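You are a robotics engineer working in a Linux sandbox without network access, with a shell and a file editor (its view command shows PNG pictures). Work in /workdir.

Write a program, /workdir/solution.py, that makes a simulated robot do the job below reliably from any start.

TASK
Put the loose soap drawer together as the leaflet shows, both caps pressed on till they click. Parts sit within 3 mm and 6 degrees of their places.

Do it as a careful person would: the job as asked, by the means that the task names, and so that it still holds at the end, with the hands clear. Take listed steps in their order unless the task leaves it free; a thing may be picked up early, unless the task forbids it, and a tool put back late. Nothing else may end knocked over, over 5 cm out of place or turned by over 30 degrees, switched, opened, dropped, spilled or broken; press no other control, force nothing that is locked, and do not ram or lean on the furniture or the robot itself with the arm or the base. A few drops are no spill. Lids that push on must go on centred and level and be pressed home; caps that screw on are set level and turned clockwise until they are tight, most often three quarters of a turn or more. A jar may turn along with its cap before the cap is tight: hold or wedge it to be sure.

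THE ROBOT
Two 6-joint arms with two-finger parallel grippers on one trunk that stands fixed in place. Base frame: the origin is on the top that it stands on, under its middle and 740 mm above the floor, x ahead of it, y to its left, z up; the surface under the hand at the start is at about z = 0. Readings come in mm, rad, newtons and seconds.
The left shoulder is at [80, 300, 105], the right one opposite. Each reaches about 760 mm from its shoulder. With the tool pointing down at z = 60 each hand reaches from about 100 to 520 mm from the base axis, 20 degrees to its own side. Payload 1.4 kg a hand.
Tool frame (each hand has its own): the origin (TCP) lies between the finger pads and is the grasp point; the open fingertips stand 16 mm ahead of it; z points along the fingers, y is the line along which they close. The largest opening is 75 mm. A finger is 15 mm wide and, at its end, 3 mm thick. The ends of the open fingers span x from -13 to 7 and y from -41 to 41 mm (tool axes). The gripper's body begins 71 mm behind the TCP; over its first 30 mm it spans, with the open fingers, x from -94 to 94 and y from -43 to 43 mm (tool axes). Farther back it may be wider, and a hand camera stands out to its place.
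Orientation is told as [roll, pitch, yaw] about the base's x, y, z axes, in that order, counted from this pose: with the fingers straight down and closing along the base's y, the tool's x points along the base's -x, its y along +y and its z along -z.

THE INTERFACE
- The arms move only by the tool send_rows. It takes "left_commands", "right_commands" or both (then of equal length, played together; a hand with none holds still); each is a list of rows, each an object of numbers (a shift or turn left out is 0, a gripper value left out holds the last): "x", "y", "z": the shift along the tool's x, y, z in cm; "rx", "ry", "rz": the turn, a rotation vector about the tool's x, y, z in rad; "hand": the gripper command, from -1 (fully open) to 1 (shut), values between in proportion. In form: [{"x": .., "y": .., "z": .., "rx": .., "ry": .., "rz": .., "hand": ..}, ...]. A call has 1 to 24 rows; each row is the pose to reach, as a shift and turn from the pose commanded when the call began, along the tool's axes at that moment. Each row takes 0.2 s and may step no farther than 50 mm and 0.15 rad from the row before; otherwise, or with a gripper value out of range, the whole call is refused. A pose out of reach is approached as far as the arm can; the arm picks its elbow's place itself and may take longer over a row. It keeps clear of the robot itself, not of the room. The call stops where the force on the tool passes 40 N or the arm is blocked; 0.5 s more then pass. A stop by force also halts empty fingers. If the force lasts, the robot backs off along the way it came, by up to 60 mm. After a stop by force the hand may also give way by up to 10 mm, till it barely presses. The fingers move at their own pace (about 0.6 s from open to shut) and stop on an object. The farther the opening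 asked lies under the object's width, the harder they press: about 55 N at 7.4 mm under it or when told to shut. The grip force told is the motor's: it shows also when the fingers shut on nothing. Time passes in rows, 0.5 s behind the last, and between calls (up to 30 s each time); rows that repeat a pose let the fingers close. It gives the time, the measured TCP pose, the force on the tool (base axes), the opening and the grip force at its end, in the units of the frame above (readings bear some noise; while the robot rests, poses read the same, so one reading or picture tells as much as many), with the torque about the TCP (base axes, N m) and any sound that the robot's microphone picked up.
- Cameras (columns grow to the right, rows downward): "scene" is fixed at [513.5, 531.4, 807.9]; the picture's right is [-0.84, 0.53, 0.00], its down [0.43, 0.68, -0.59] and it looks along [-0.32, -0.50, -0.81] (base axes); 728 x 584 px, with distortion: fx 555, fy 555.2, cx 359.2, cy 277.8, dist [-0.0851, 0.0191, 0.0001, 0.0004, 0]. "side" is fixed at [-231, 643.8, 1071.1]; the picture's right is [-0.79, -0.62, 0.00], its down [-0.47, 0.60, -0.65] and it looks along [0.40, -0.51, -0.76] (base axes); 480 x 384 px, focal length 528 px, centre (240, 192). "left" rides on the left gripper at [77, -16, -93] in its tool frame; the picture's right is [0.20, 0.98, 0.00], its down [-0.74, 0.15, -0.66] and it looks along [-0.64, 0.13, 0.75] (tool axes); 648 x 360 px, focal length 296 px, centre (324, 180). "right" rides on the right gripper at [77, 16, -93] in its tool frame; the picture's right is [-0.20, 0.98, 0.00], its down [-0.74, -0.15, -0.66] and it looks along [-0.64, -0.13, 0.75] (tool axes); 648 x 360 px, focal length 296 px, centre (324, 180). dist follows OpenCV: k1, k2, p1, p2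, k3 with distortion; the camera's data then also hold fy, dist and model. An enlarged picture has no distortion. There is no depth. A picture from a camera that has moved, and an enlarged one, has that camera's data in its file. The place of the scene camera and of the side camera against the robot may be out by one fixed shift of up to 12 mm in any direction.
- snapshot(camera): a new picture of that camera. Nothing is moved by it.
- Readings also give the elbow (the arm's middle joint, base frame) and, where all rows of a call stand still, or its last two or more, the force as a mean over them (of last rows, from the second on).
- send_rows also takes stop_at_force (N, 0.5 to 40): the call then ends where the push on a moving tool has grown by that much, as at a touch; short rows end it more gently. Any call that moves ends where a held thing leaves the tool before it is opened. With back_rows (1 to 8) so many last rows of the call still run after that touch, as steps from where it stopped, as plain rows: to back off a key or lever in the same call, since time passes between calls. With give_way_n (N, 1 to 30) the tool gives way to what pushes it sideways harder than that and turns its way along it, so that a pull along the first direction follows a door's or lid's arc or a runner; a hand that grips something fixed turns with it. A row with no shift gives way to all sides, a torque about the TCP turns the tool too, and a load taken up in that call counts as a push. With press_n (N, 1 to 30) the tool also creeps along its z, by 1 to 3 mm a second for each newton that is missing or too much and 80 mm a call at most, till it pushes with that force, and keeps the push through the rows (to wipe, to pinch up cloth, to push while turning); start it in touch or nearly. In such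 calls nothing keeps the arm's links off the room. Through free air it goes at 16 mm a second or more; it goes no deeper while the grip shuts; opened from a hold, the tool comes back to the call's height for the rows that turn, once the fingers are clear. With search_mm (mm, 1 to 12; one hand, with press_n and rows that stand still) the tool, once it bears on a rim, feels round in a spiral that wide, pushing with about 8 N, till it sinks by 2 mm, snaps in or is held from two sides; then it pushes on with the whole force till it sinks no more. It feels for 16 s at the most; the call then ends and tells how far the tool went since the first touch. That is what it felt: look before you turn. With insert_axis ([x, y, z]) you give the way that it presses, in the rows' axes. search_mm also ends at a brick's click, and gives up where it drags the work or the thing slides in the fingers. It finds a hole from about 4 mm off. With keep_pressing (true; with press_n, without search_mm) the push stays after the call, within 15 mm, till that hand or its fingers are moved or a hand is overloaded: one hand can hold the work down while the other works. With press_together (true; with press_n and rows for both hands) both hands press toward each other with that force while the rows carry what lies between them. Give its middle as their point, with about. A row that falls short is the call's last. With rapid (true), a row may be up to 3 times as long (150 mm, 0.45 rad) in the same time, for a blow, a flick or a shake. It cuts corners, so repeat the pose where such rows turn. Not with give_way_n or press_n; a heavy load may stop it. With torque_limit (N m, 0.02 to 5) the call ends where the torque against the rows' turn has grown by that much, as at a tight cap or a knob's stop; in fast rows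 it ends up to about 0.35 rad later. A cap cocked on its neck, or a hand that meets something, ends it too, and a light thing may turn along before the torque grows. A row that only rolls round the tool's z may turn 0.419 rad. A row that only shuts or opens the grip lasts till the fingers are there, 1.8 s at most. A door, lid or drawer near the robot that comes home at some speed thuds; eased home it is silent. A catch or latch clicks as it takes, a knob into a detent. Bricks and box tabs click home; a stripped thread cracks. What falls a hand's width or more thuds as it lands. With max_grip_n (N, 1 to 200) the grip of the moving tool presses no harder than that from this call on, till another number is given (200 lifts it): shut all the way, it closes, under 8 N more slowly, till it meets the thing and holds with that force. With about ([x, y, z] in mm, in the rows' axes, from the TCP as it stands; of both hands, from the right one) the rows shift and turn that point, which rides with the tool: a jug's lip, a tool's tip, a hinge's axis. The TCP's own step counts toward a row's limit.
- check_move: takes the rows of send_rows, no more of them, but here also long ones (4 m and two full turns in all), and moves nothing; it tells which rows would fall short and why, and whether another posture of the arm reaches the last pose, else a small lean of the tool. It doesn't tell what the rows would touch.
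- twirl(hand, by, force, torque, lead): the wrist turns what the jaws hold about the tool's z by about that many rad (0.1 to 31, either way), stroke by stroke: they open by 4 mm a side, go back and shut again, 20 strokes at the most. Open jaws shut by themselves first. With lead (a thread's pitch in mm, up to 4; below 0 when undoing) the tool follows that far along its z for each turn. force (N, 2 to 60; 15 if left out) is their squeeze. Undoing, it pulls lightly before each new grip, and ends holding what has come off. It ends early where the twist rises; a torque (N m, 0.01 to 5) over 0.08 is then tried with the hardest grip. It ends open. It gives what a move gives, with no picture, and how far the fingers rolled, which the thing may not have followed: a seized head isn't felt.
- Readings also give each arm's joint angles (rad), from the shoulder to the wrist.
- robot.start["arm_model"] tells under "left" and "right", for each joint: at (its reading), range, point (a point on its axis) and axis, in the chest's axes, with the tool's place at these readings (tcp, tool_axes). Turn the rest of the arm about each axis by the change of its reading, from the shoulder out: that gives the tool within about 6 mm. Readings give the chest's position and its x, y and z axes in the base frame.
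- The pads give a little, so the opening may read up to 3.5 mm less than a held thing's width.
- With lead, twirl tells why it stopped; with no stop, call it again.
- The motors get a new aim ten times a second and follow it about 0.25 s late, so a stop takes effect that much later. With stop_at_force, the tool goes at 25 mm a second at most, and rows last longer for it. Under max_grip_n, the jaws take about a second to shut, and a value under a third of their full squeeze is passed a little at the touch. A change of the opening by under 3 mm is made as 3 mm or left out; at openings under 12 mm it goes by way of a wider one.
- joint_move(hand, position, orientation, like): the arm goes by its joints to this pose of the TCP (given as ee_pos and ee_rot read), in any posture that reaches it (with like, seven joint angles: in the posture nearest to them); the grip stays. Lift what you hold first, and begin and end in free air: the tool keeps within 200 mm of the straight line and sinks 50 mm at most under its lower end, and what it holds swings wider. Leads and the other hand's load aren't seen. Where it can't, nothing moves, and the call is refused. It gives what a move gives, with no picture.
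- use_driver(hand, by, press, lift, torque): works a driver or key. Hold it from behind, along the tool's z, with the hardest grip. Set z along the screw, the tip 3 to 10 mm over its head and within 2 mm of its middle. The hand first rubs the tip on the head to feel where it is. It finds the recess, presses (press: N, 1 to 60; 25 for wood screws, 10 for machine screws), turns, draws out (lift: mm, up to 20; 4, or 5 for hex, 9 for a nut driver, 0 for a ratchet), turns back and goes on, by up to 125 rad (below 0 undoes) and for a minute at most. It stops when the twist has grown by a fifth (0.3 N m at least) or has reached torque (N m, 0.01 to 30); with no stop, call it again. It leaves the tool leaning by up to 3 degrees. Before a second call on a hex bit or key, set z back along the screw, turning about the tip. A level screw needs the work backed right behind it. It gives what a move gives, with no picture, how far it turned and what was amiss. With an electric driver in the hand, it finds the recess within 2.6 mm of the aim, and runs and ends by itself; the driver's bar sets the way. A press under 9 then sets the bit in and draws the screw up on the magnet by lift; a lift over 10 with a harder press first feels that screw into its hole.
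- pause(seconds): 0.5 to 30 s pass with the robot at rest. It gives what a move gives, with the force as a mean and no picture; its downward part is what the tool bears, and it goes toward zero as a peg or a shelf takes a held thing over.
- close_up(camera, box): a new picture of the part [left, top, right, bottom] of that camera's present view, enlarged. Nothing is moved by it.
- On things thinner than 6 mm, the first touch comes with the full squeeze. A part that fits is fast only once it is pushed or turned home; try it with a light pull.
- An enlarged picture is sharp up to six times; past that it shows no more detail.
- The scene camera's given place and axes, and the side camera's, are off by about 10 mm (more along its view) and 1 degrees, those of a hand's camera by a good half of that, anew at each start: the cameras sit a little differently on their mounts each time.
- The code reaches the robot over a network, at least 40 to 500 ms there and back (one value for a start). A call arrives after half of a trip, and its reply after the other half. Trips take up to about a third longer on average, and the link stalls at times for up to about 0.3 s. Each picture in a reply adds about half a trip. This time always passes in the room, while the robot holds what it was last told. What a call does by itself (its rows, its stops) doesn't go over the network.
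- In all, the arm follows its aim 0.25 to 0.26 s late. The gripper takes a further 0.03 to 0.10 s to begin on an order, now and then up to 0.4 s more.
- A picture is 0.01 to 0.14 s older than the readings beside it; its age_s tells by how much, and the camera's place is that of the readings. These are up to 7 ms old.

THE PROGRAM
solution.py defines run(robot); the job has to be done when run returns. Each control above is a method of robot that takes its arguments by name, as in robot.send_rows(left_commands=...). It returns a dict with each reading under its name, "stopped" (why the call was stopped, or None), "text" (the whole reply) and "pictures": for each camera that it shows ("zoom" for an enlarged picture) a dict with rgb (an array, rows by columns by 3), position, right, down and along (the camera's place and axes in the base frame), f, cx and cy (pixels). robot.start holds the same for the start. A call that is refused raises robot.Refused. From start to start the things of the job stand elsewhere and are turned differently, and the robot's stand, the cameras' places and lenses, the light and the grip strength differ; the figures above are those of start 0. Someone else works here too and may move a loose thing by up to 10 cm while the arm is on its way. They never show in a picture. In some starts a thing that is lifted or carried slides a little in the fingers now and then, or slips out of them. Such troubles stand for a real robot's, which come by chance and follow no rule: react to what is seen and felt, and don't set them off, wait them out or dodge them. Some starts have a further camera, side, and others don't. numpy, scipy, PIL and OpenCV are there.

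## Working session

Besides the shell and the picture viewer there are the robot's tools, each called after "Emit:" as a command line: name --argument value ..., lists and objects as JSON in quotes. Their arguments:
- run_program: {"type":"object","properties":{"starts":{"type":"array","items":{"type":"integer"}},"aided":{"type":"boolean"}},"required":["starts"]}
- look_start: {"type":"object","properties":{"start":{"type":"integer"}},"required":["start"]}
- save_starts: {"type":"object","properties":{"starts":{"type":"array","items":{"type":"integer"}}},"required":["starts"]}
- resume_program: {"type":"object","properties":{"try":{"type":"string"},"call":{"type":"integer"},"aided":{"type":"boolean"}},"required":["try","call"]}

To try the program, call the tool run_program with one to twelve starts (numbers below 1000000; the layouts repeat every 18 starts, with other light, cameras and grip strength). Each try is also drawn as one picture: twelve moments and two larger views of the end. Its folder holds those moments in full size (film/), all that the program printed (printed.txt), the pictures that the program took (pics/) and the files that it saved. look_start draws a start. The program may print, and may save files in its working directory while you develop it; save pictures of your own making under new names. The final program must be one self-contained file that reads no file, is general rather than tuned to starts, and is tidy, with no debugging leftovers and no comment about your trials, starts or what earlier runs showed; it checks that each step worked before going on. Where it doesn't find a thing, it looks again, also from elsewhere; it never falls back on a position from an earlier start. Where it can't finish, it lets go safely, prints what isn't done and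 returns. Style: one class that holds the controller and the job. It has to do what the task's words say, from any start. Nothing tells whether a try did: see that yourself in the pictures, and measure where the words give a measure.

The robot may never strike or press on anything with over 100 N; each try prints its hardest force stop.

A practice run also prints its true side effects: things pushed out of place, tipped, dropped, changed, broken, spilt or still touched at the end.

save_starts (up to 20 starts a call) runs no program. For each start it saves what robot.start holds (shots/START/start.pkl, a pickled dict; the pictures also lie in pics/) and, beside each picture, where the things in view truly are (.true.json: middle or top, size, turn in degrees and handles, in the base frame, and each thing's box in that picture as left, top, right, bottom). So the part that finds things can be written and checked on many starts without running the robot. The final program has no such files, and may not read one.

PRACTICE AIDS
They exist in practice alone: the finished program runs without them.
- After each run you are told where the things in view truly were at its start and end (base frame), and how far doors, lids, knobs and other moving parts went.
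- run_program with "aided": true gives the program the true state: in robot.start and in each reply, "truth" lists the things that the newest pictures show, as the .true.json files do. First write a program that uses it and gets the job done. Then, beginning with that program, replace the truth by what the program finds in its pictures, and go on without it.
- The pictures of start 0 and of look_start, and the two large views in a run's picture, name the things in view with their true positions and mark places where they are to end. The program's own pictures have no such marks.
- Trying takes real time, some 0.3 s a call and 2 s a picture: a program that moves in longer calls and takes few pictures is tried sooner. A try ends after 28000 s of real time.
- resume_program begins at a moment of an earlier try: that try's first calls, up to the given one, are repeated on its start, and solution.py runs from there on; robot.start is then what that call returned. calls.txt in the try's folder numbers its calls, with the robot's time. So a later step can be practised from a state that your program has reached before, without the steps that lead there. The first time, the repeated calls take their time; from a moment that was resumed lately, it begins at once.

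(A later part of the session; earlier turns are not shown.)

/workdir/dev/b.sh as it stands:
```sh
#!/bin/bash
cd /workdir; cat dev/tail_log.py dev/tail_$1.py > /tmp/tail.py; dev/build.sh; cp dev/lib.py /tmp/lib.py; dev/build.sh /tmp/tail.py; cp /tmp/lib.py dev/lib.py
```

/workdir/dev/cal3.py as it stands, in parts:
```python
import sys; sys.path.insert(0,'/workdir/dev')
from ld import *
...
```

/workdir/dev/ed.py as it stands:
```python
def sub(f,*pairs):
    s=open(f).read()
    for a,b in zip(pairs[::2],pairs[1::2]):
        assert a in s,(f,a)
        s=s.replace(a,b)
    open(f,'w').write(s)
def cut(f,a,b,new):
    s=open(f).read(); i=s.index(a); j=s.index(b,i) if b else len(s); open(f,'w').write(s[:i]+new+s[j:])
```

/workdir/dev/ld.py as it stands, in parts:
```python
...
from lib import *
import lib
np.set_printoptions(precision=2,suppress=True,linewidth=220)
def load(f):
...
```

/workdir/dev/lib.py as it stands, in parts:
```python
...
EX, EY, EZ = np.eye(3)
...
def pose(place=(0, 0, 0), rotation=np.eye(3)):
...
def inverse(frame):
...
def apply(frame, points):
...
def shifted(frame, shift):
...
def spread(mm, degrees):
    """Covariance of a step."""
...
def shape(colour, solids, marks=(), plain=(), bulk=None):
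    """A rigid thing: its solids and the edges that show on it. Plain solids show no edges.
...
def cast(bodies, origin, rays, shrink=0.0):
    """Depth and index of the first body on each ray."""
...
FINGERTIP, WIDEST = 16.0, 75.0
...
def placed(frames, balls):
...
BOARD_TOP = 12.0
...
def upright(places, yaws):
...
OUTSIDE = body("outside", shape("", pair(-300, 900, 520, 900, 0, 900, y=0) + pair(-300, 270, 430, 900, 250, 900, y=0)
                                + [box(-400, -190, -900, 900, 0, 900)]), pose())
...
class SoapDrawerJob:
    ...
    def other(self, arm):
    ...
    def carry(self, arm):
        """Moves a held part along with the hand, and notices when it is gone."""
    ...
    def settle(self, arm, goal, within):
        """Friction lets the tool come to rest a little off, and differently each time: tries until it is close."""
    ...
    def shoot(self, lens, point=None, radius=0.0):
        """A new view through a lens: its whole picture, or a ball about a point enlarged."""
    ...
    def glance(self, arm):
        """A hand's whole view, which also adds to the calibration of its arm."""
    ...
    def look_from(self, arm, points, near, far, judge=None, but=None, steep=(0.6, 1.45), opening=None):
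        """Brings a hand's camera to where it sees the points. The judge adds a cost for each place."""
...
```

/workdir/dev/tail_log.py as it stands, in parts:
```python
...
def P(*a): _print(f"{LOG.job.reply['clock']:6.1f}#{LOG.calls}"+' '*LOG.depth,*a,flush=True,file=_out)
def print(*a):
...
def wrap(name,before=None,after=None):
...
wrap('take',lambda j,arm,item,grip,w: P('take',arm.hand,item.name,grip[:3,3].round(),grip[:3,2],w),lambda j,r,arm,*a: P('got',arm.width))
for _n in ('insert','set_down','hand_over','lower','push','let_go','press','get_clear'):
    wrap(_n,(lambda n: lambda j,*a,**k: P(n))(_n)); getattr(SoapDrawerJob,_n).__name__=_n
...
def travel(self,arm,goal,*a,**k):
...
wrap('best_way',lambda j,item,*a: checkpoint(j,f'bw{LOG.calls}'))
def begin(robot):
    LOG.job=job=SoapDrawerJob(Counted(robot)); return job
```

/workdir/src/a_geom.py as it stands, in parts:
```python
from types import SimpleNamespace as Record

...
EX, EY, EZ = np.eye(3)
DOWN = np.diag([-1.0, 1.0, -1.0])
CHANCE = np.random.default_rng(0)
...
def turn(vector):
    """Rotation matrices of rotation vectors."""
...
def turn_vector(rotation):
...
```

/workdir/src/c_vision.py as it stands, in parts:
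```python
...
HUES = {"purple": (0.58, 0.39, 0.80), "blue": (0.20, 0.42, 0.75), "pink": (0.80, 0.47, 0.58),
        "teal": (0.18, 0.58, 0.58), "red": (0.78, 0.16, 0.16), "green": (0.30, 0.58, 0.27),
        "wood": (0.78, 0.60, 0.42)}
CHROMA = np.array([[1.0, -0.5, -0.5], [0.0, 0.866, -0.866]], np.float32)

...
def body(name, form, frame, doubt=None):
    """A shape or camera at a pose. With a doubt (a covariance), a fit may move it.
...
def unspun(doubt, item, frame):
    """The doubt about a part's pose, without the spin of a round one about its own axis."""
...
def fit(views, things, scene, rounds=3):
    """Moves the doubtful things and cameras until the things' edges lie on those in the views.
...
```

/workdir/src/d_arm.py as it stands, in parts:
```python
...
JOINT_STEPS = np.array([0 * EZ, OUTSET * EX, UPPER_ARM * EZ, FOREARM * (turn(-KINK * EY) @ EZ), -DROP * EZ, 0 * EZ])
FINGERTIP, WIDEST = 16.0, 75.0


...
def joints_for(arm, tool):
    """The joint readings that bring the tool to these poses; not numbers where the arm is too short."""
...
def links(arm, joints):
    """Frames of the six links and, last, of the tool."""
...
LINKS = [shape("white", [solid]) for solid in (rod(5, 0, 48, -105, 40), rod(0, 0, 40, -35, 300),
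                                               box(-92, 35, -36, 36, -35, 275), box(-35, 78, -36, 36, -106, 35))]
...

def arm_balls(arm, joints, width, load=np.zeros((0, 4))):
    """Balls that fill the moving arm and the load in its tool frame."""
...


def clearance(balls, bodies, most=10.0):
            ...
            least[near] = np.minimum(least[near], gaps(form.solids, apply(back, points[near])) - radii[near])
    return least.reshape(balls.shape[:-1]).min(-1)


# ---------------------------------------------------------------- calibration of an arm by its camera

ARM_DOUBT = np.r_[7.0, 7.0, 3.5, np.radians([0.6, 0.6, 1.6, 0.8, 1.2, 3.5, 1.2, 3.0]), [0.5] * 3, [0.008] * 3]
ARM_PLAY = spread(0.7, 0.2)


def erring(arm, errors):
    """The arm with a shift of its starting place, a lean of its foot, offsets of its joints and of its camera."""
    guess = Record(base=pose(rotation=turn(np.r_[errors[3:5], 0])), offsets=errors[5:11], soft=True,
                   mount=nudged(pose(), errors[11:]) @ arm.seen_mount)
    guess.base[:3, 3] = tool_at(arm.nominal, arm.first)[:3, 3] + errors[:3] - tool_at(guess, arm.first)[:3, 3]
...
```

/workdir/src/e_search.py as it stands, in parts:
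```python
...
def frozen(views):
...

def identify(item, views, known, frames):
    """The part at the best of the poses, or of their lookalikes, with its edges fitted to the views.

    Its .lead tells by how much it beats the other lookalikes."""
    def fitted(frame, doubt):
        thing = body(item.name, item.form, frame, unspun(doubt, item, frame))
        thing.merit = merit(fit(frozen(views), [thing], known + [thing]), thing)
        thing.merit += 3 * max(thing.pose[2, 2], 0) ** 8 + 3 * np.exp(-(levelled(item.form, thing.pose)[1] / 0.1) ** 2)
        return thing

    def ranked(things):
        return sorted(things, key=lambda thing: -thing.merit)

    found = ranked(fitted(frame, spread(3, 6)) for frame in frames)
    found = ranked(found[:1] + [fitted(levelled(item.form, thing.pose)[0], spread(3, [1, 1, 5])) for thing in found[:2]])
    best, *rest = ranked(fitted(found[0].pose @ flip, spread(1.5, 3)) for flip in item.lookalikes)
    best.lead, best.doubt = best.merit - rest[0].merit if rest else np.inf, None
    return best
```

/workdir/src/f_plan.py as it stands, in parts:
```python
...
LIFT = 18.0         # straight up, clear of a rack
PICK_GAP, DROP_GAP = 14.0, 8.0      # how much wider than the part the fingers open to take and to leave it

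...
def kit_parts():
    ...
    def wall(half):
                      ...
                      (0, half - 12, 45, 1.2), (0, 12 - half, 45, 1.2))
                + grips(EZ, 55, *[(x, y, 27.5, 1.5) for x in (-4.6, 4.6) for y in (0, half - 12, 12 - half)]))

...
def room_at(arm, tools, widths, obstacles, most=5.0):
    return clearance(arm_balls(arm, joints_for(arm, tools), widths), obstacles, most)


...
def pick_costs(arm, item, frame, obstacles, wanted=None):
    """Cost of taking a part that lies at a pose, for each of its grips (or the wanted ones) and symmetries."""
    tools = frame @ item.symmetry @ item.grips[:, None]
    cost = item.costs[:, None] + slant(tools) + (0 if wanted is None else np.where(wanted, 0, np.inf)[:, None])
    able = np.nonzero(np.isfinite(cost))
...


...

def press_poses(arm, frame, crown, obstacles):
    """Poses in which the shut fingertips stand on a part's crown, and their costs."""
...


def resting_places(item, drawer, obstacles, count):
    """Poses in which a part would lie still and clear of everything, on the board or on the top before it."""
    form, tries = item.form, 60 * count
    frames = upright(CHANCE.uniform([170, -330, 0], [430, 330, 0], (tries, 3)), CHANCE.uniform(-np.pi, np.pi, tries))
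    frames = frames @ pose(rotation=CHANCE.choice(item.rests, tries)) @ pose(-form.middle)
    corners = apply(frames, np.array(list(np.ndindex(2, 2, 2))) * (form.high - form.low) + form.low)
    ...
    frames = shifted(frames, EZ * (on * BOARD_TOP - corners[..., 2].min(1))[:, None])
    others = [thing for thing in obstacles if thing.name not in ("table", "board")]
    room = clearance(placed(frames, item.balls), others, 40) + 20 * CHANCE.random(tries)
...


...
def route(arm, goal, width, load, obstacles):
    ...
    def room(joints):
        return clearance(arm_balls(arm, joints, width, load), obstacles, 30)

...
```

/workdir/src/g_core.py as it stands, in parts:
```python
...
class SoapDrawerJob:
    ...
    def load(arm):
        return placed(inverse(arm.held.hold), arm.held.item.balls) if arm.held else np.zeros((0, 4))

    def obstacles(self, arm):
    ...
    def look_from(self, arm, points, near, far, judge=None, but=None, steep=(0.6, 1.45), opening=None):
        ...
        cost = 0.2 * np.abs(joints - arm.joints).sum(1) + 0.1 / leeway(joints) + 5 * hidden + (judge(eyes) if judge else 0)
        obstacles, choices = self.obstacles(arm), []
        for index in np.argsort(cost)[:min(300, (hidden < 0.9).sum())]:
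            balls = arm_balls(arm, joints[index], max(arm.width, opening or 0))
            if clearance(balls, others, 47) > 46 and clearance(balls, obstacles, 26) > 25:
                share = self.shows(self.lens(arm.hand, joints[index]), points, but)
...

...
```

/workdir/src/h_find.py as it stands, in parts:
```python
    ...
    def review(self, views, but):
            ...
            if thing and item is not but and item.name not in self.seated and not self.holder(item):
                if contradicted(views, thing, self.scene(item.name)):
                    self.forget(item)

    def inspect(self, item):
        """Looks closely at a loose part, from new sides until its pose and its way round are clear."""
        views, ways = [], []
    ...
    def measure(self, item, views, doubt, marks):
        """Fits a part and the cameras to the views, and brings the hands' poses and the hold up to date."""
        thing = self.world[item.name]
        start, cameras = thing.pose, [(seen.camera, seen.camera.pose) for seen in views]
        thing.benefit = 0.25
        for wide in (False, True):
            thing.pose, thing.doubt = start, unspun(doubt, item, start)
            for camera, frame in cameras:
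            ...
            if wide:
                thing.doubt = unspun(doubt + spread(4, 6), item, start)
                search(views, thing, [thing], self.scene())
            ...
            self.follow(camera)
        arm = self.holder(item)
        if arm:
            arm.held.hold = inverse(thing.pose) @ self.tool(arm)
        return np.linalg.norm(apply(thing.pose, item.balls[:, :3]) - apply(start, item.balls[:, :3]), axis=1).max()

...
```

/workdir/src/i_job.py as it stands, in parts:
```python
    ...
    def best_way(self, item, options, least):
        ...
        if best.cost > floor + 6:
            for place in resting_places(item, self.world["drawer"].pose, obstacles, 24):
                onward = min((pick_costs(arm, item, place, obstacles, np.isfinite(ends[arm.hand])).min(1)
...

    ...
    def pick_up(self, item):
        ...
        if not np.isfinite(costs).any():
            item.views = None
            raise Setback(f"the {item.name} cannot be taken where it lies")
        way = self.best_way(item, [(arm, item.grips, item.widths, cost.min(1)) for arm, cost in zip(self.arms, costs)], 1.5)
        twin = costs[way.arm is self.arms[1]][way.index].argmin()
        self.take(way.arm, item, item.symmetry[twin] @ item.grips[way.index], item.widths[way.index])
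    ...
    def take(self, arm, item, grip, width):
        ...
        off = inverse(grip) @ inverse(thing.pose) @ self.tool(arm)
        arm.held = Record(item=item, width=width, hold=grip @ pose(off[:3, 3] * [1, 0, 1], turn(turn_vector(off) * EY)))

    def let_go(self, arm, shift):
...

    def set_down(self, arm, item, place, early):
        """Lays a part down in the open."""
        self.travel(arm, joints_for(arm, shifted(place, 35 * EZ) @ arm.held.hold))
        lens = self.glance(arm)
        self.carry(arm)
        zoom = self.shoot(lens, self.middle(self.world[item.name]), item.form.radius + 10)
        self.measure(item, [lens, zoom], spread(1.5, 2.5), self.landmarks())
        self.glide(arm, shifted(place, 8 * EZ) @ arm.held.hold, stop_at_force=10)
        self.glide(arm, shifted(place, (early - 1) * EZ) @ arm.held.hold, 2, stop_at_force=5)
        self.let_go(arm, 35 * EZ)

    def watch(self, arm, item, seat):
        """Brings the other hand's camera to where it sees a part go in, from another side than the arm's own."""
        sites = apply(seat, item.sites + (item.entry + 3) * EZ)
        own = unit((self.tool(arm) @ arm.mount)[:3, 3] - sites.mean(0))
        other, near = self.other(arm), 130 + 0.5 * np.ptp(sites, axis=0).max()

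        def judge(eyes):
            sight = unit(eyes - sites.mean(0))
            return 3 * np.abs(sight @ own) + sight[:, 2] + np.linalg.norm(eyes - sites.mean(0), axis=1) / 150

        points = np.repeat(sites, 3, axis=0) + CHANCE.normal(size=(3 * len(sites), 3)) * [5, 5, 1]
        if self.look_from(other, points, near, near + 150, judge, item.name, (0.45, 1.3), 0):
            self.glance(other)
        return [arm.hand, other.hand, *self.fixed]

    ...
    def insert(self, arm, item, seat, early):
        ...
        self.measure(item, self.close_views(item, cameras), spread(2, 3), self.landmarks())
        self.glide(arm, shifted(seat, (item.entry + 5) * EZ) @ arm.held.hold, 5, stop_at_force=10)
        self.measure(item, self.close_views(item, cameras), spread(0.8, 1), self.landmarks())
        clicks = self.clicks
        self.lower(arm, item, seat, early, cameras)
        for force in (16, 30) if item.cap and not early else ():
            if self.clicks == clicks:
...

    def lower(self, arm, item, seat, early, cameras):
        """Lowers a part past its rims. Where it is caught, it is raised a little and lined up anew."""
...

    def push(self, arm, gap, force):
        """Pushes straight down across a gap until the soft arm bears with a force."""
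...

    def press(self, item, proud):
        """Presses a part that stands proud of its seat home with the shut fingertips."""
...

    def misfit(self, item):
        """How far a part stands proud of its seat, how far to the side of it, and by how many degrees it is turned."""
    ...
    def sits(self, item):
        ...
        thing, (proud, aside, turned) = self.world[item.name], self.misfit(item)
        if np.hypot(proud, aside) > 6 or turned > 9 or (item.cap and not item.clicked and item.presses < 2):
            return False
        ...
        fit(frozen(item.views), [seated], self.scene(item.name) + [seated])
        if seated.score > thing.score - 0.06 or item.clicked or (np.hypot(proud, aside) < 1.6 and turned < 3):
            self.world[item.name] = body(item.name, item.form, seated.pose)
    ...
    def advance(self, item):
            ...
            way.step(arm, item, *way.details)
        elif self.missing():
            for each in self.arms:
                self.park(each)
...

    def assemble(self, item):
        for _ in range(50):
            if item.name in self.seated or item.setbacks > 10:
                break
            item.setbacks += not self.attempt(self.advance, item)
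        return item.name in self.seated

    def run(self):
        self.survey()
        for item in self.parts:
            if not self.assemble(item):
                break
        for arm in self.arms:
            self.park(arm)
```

```bash
cd /workdir; cp -r src /tmp/src_017; cat > /tmp/e.py <<'E'
import sys; sys.path.insert(0,'/workdir/dev')
from ed import *
f='src/d_arm.py'
sub(f,'''def arm_balls(arm, joints, width, load=np.zeros((0, 4))):''','''def arm_balls(arm, joints, width, load=NO_LOAD):''',
'FINGERTIP, WIDEST = 16.0, 75.0','FINGERTIP, WIDEST = 16.0, 75.0\nNO_LOAD = np.zeros((0, 4))',
'''    return least.reshape(balls.shape[:-1]).min(-1)

''','''    return least.reshape(balls.shape[:-1]).min(-1)


def room_for(arm, joints, widths, obstacles, most, load=NO_LOAD):
    """For rows of joint angles: the arm's least gap to the obstacles and, where it is folded, to itself."""
    room, folded = clearance(arm_balls(arm, joints, widths, load), obstacles, most), joints[:, 2] > 1.9
    frames, widths = links(arm, joints[folded]), np.broadcast_to(widths, len(joints))[folded]
    for index, link in enumerate(LINKS[:2]):
        balls = gripper_balls(arm.hand, inverse(frames[:, index]) @ frames[:, -1], widths)
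        room[folded] = np.minimum(room[folded], clearance(balls, [body("link", link, pose())], most + 7) - 7)
    return room

''')
f='src/f_plan.py'
sub(f,'return clearance(arm_balls(arm, joints_for(arm, tools), widths), obstacles, most)','return room_for(arm, joints_for(arm, tools), widths, obstacles, most)',
'return clearance(arm_balls(arm, joints, width, load), obstacles, 30)','return room_for(arm, joints, width, obstacles, 30, load)',
'for x in (-4.6, 4.6)','for x in (-3.5, 3.5)',
'''    tools = frame @ item.symmetry @ item.grips[:, None]
    cost = item.costs''','''    obstacles = [body(thing.name, thing.form, shifted(thing.pose, -BRUSH * EZ * (thing.name in SURFACES))) for thing in obstacles]
    tools = frame @ item.symmetry @ item.grips[:, None]
    cost = item.costs''',
'''PICK_GAP, DROP_GAP''','''BRUSH = 2.0         # how far the fingertips may be led into the surface that a part lies on
SURFACES = ("table", "board")
PICK_GAP, DROP_GAP''') if 0 else None
s=open(f).read()
s=s.replace('return clearance(arm_balls(arm, joints_for(arm, tools), widths), obstacles, most)','return room_for(arm, joints_for(arm, tools), widths, obstacles, most)')
s=s.replace('return clearance(arm_balls(arm, joints, width, load), obstacles, 30)','return room_for(arm, joints, width, obstacles, 30, load)')
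s=s.replace('for x in (-4.6, 4.6)','for x in (-3.5, 3.5)')
s=s.replace('''    tools = frame @ item.symmetry @ item.grips[:, None]
    cost = item.costs''','''    obstacles = [body(thing.name, thing.form, shifted(thing.pose, -BRUSH * EZ * (thing.name in SURFACES)))
                 for thing in obstacles]
    tools = frame @ item.symmetry @ item.grips[:, None]
    cost = item.costs''')
s=s.replace('PICK_GAP, DROP_GAP = ','''BRUSH = 2.0         # how far the fingertips may be led into the surface that a part lies on
SURFACES = ("table", "board")
PICK_GAP, DROP_GAP = ''',1)
s=s.replace('if thing.name not in ("table", "board")]','if thing.name not in SURFACES]')
open(f,'w').write(s)
f='src/g_core.py'
sub(f,'if arm.held else np.zeros((0, 4))','if arm.held else NO_LOAD',
'''            balls = arm_balls(arm, joints[index], max(arm.width, opening or 0))
            if clearance(balls, others, 47) > 46 and clearance(balls, obstacles, 26) > 25:''',
'''            if (clearance(arm_balls(arm, joints[index], width), others, 47) > 46
                    and room_for(arm, joints[index][None], width, obstacles, 26)[0] > 25):''',
'obstacles, choices = self.obstacles(arm), []','obstacles, width, choices = self.obstacles(arm), max(arm.width, opening or 0), []')
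f='src/e_search.py'
cut(f,'def identify(',None,'''def identify(item, views, known, frames):
    """The part at the best of the poses, or of their lookalikes, with its edges fitted to the views.

    Its .lead tells by how much it beats the other lookalikes."""
    form, drawer = item.form, next(thing for thing in known if thing.name == "drawer")

    def fitted(frame, doubt):
        thing = body(item.name, form, frame, unspun(doubt, item, frame))
        if (np.abs(apply(inverse(drawer.pose) @ frame, form.middle[None])) < [92, 72, 60]).all():
            thing.benefit = SHADE
        thing.merit = merit(fit(frozen(views), [thing], known + [thing]), thing)
        thing.merit += 3 * max(thing.pose[2, 2], 0) ** 8 + 3 * np.exp(-(levelled(form, thing.pose)[1] / 0.1) ** 2)
        return thing

    def ranked(things):
        return sorted(things, key=lambda thing: -thing.merit)

    found = ranked(fitted(frame, spread(3, 6)) for frame in frames)
    found = ranked(found + [fitted(levelled(form, thing.pose)[0], spread(3, [1, 1, 5])) for thing in found[:2]])
    frames = np.array([thing.pose for thing in found if thing.merit >= found[0].merit - 0.4 * found[0].count])
    families = [ranked(fitted(frame @ flip, spread(1.5, 3)) for flip in item.lookalikes)
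                for frame in frames[distinct(frames, form, 3, 5, 0.2)]]
    best, *rest = max(families, key=lambda family: family[0].merit)
    best.lead, best.doubt = best.merit - rest[0].merit if rest else np.inf, None
    return best
''')
sub('src/c_vision.py','CHROMA = ','SHADE = 0.25        # what an edge counts for where its colours cannot be relied on\nCHROMA = ')
f='src/h_find.py'
sub(f,'thing.benefit = 0.25','thing.benefit = SHADE',
'''        for wide in (False, True):
            thing.pose, thing.doubt = start''','''        for wide in (0, 1, 2.5) if arm else (0, 1):
            thing.pose, thing.doubt = start''',
'doubt + spread(4, 6), item','doubt + spread(4 * wide, 6 * wide), item',
'''        thing = self.world[item.name]
        start, cameras''','''        thing, arm = self.world[item.name], self.holder(item)
        start, cameras''',
'''        arm = self.holder(item)
        if arm:
            arm.held.hold''','''        if arm:
            arm.held.hold''',
'''                if contradicted(views, thing, self.scene(item.name)):
                    self.forget(item)''','''                if contradicted(views, thing, self.scene(item.name)):
                    trial = body(item.name, item.form, thing.pose, spread(1.5, 2))
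                    fit(frozen(views), [trial], self.scene())
                    if trial.score < 0.35 or item.form.colour in HUES:
                        self.forget(item)''')
f='src/i_job.py'
sub(f,'(item.entry + 5) * EZ) @ arm.held.hold, 5','(item.entry + 7) * EZ) @ arm.held.hold, 5',
'''        self.lower(arm, item, seat, early, cameras)
''','''        self.lower(arm, item, seat, early or 3.5 * item.cap, cameras)
''')
cut(f,'    def lower(','    def push(','''    def lower(self, arm, item, seat, floor, cameras):
        """Lowers a part past its rims to a height. Where it is caught, it is raised a little and lined up anew."""
        caught = 0
        while caught < 6:
            rim = max((rim for rim in item.rims if floor < rim < self.height(item, seat) + 2.5), default=None)
            for lap in range(0 if rim is None else 6):
                if self.offset(item, seat) < 0.7 + 0.15 * lap and self.height(item, seat) < rim + 6:
                    break
                self.glide(arm, shifted(seat, (rim + 2.5) * EZ) @ arm.held.hold, 3, stop_at_force=8)
            goal = floor if rim is None else max(rim - 5, floor)
            self.glide(arm, shifted(seat, goal * EZ) @ arm.held.hold, 4 if rim is None else 2,
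                       touching=True, stop_at_force=8 + 2 * caught)
            if self.height(item, seat) > goal + 2.5 and not (item.cap and self.height(item, seat) < 6.5):
                caught += 1
                self.back_off(arm, 4 * EZ)
                self.measure(item, self.close_views(item, cameras), spread(1.2, 2), self.landmarks())
            elif goal == floor:
                return
        if self.height(item, seat) > min(item.rims) - 2:
            raise Setback(f"the {item.name} does not go in")

''')
sub(f,' or (item.cap and not item.clicked and item.presses < 2):',' or (item.cap and item.presses < 2):',
'if seated.score > thing.score - 0.06 or item.clicked or (','if seated.score > thing.score - 0.06 or (',
'''        elif self.missing():
''','''        elif item.clicked:
            self.world[item.name].pose = self.seat_of(item)
            self.seated.add(item.name)
        elif self.missing():
''')
E
python3 /tmp/e.py; dev/build.sh; grep -n "snap\|push\|lower" -A1 runs/017_start4/log.txt | grep -A8 "385.2\|523.5" | cut -c1-250 | head -50
```

```text
177: 385.2#235   lower
178- 387.9#236    glide r [ 0.5 -0.2 -0.4] [-0.1  0.1  0. ] F [0.1 0.2 0.7] [ 61.2 -44.4  43. ][ 0.1 -0.1 29.8] {'stop_at_force': 8} 
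--
180: 389.9#237   push
181: 389.9#238     TEXT ['heard: snap']
182- 393.4#238    glide r [  0.4   0.3 -13.1] [-0.5  0.4  0. ] F [-1.6 -1.3  0.3] [ 61.8 -45.   15.1][ 0.4 -0.7 29.7] {'pace': 2.5, 'touching': True, 'stop_at_force': 16} stopped in row 14 (right hand): the force on the tool changed by as mu
--
209: 445.8#272   lower
210- 449.4#273    glide r [-0.   1.7 -3.4] [-0.1  0.3 -0. ] F [-0.3  0.8  0. ] [-57.1 -45.5  58.4][ 0.  -0.3  0. ] {'touching': True, 'stop_at_force': 8} 
--
249: 523.5#321   lower
250- 526.0#322    glide r [0.6 0.8 0.7] [ 0.2 -0.2 -0.3] F [1.2 1.8 0.1] [74.1 31.2 48.7][  0.2   0.3 135.3] {'stop_at_force': 8} 
--
259: 538.3#332   push
260: 538.3#333     TEXT ['heard: snap']
261- 540.6#333    glide r [ -0.2   0.6 -13.1] [0.1 1.1 0.2] F [0.2 0.6 1.1] [75.7 31.1 37. ][ -1.4  -0.2 134.9] {'pace': 2.5, 'touching': True, 'stop_at_force': 16} stopped in row 8 (right hand): the force on the tool changed by as muc
```

```bash
cd /workdir; cat > /tmp/e.py <<'E'
import sys; sys.path.insert(0,'/workdir/dev')
from ed import *
f='src/f_plan.py'
sub(f,'def resting_places(item, drawer, obstacles, count):','def resting_places(item, rests, drawer, obstacles, count):',
'CHANCE.choice(item.rests, tries)','CHANCE.choice(rests, tries)',
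'"""Poses in which a part would lie still and clear of everything, on the board or on the top before it."""',
'"""Poses in which a part, turned to one of the rests, lies clear of everything on the board or on the top."""')
cut(f,'def press_poses(','def resting_places(','''def press_poses(arm, spot, shift, obstacles):
    """Poses in which the shut fingertips stand on a spot and can go on by a shift, and their costs."""
    count = 600
    lean = turn(np.c_[CHANCE.normal(size=(count, 2)) * 0.35, np.zeros(count)])
    tools = upright(np.tile(spot, (count, 1)), CHANCE.uniform(-np.pi, np.pi, count))
    tools = tools @ pose(rotation=lean @ DOWN) @ pose([-0.8, 0, -FINGERTIP])
    cost = 3 * slant(tools) + strain(arm, np.array([shifted(tools, shift - 8 * EZ), shifted(tools, 25 * EZ)]))
    for share in (0, 1):
        able = np.isfinite(cost)
        cost[able] += crowding(room_at(arm, shifted(tools[able], share * shift + 5 * EZ), 0, obstacles), 2)
    return tools, cost


''')
f='src/i_job.py'
sub(f,'resting_places(item, self.world["drawer"].pose, obstacles, 24)','resting_places(item, item.rests, self.world["drawer"].pose, obstacles, 24)',
'''            item.views = None
            raise Setback(f"the {item.name} cannot be taken where it lies")
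''','''            return self.drag(item)
''',
'''        arm.held = Record(item=item, width=width, hold=grip @ pose(off[:3, 3] * [1, 0, 1], turn(turn_vector(off) * EY)))
''','''        hold = grip @ pose(off[:3, 3] * [1, 0, 1], turn(turn_vector(off) * EY))
        arm.held = Record(item=item, width=width, hold=hold, setbacks=item.setbacks)
''')
cut(f,'    def set_down(','    def watch(','''    def set_down(self, arm, item, place, early):
        """Lays a part down in the open."""
        self.travel(arm, joints_for(arm, shifted(place, 35 * EZ) @ arm.held.hold))
        lens = self.glance(arm)
        self.carry(arm)
        zoom = self.shoot(lens, self.middle(self.world[item.name]), item.form.radius + 10)
        with suppress(Setback):
            self.measure(item, [lens, zoom], spread(1.5, 2.5), self.landmarks())
        self.glide(arm, shifted(place, 8 * EZ) @ arm.held.hold, stop_at_force=10)
        self.glide(arm, shifted(place, (early - 1.5) * EZ) @ arm.held.hold, 2, touching=True, stop_at_force=5)
        self.let_go(arm, 35 * EZ)

    def put_aside(self, arm):
        """Lays down a part that cannot be brought to its seat as it is held."""
        item, ways = arm.held.item, []
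        obstacles, level = self.scene(item.name) + [OUTSIDE], levelled(item.form, self.world[item.name].pose)[0]
        for place in resting_places(item, np.array([*item.rests, level[:3, :3]]), self.world["drawer"].pose, obstacles, 60):
            cost, early = put_costs(arm, item, arm.held.hold[None], np.array([arm.held.width]), place, obstacles, -0.5)
            ways.append((cost.min(), place @ item.symmetry[cost.argmin()], early.flat[cost.argmin()]))
        cost, *way = min(ways, key=lambda way: way[0], default=[np.inf])
        if cost == np.inf:
            raise Setback(f"there is no place to lay the {item.name} down")
        self.set_down(arm, item, *way)

''')
cut(f,'    def press(','    def misfit(','''    def poise(self, item, spot, shift):
        """Brings the shut fingertips of the better placed hand just over a spot on a part. Gives that hand's arm."""
        obstacles, item.views = self.scene(item.name) + [OUTSIDE], None
        choices = [(cost.min(), index, tools[cost.argmin()])
                   for index, (tools, cost) in enumerate(press_poses(arm, spot, shift, obstacles) for arm in self.arms)]
        cost, index, tool = min(choices, key=lambda choice: choice[0])
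        if cost == np.inf:
            raise Setback(f"the {item.name} cannot be reached")
        arm = self.arms[index]
        self.travel(arm, joints_for(arm, shifted(tool, 25 * EZ)), 0)
        self.glance(arm)
        self.glide(arm, shifted(tool, 8 * EZ), stop_at_force=10)
        self.settle(arm, shifted(tool, 6 * EZ), 1.3)
        return arm

    def press(self, item, proud):
        """Presses a part that stands proud of its seat home."""
        thing, clicks = self.world[item.name], self.clicks
        arm = self.poise(item, apply(thing.pose, item.crown[None])[0], 0 * EZ)
        self.push(arm, proud + 6, 30 if item.cap else 6 + 6 * item.presses)
        item.clicked = item.cap and self.clicks > clicks
        thing.pose = shifted(thing.pose, -proud * EZ)
        self.back_off(arm, (proud + 30) * EZ)

    def drag(self, item):
        """Draws a part that cannot be taken where it lies toward the open, with the fingertips on top of it."""
        thing, middle = self.world[item.name], self.middle(self.world[item.name])
        lowest = apply(thing.pose, item.balls[:, :3])[:, 2].min()
        around = [other for other in self.scene(item.name) if other.name not in SURFACES[:1 + (lowest > BOARD_TOP - 4)]]
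        shifts = 32 * spins(24)[:, :3, 0]
        room = [clearance(placed(shifted(thing.pose, share * shifts), item.balls), around, 20) for share in (0.15, 0.5, 1)]
        remote = np.linalg.norm(middle + shifts - [300, 0, 0], axis=1)
        shift = shifts[np.argmax(np.dot([4, 2, 1], room) - 0.15 * remote + 2 * item.setbacks * CHANCE.random(len(shifts)))]
        depth = cast([thing], middle + 200 * EZ, -EZ[None])[0][0]
        arm = self.poise(item, middle + (200 - min(depth, 200)) * EZ, shift)
        self.push(arm, 6, 4)
        self.glide(arm, shifted(self.tool(arm), shift - 4 * EZ), 4, touching=True, stop_at_force=15)
        thing.pose = shifted(thing.pose, 0.7 * shift)
        self.back_off(arm, 40 * EZ)

''')
sub(f,'''        if arm:
            way = self.best_way(''','''        if arm and item.setbacks > arm.held.setbacks + 2:
            self.put_aside(arm)
        elif arm:
            way = self.best_way(''')
cut(f,'    def assemble(',None,'''    def assemble(self, item):
        """Works on a part until it sits or has given too much trouble. Tells whether it sits."""
        for _ in range(70):
            if item.name in self.seated or item.setbacks > 14:
                break
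            item.setbacks += not self.attempt(self.advance, item)
        return item.name in self.seated

    def check_all(self):
        """Looks into the drawer with both hands' cameras, and takes up again what is no longer in its seat."""
        points, views = apply(self.world["drawer"].pose, CHANCE.uniform([-95, -70, 60], [90, 70, 70], (12, 3))), []
        for arm in self.arms:
            if self.look_from(arm, points, 220, 340, steep=(1.0, 1.45), opening=0):
                views.append(self.shoot(self.glance(arm), points.mean(0), 115))
        for item in self.parts:
            thing, known = self.world[item.name], self.scene(item.name)
            found = body(item.name, item.form, thing.pose, unspun(spread(2, 2), item, thing.pose))
            found.benefit = SHADE
            fit(frozen(views), [found], known + [found])
            moved = np.linalg.norm(self.middle(found) - self.middle(thing))
            if moved > 3 or (found.count > 40 and found.score < 0.45):
                self.seated.discard(item.name)
                item.views, item.clicked = None, False

    def run(self):
        if any(self.attempt(self.survey) for _ in range(3)):
            for lap in range(3):
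                if not all(self.assemble(item) for item in self.parts) or lap == 2:
                    break
                if self.attempt(self.check_all) and len(self.seated) == len(self.parts):
                    break
        for arm in self.arms:
            if arm.held:
                any(self.attempt(self.put_aside, arm) for _ in range(3))
            any(self.attempt(self.park, arm) for _ in range(3))
        undone = [item.name for item in self.parts if item.name not in self.seated]
        print("Not done: " + ", ".join(undone) if undone else "The soap drawer is put together.")


def run(robot):
    SoapDrawerJob(robot).run()
''')
sub('src/a_geom.py','from types import','from contextlib import suppress\nfrom types import')
sub('dev/tail_log.py',"'press','get_clear')","'press','get_clear','drag','put_aside','check_all')",
"def begin(robot):","wrap('check_all',None,lambda j,r: P('checked',[i.name for i in j.parts if i.name not in j.seated]))\ndef begin(robot):")
E
python3 /tmp/e.py; dev/b.sh a; cat > dev/pl1.py <<'E'
from ld import *
for s,ck in ((3,'ck_level'),(4,'ck_level')):
    d=pickle.load(open(f'../runs/017_start{s}/{ck}.pkl','rb')); job=SoapDrawerJob.__new__(SoapDrawerJob); vars(job).update(d); job.parts=kit_parts()
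    for item in job.parts[7:]:
        t=time.time(); thing,obstacles=job.world[item.name],job.scene(item.name)+[OUTSIDE]
        costs=[pick_costs(arm,item,thing.pose,obstacles) for arm in job.arms]
        print(s,item.name,thing.pose[:3,3],[c.min() for c in costs])
        w=job.best_way(item,[(arm,item.grips,item.widths,c.min(1)) for arm,c in zip(job.arms,costs)],1.5)
        print('  ',w.cost,w.arm.hand,w.step.__name__,item.grips[w.index][:3,2:].T,time.time()-t)
E
cd dev; sed -i 's/^import lib$/import lib, __main__; sys.modules["solution"]=lib/' ld.py; python3 pl1.py
```

```text
3 level float [144.41 254.02  -0.2 ] [np.float64(2.478574443181791), np.float64(1.137260346580289)]
   2.750316950278835 right insert [[ 0.5   0.   -0.87]
 [-5.    0.   21.66]] 0.4860053062438965
3 front panel [ 449.1  -158.57   12.13] [np.float64(2.821477605006905), np.float64(0.3130558247437804)]
   2.1051019922088643 right insert [[ 0.    0.34 -0.94]
 [-5.6  -3.42 68.4 ]] 0.03784584999084473
4 level float [119.4  173.26  -0.21] [np.float64(0.15912319649466813), np.float64(0.32527153074163473)]
   0.4084366090846364 left insert [[ 0.  0. -1.]
 [ 0.  0. 23.]] 0.6643161773681641
4 front panel [ 436.84 -210.83   31.69] [np.float64(inf), np.float64(0.5150258835138677)]
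   3.3408503118437056 right insert [[ 0.    0.17 -0.98]
 [-5.6  23.26 68.85]] 0.026183128356933594
```

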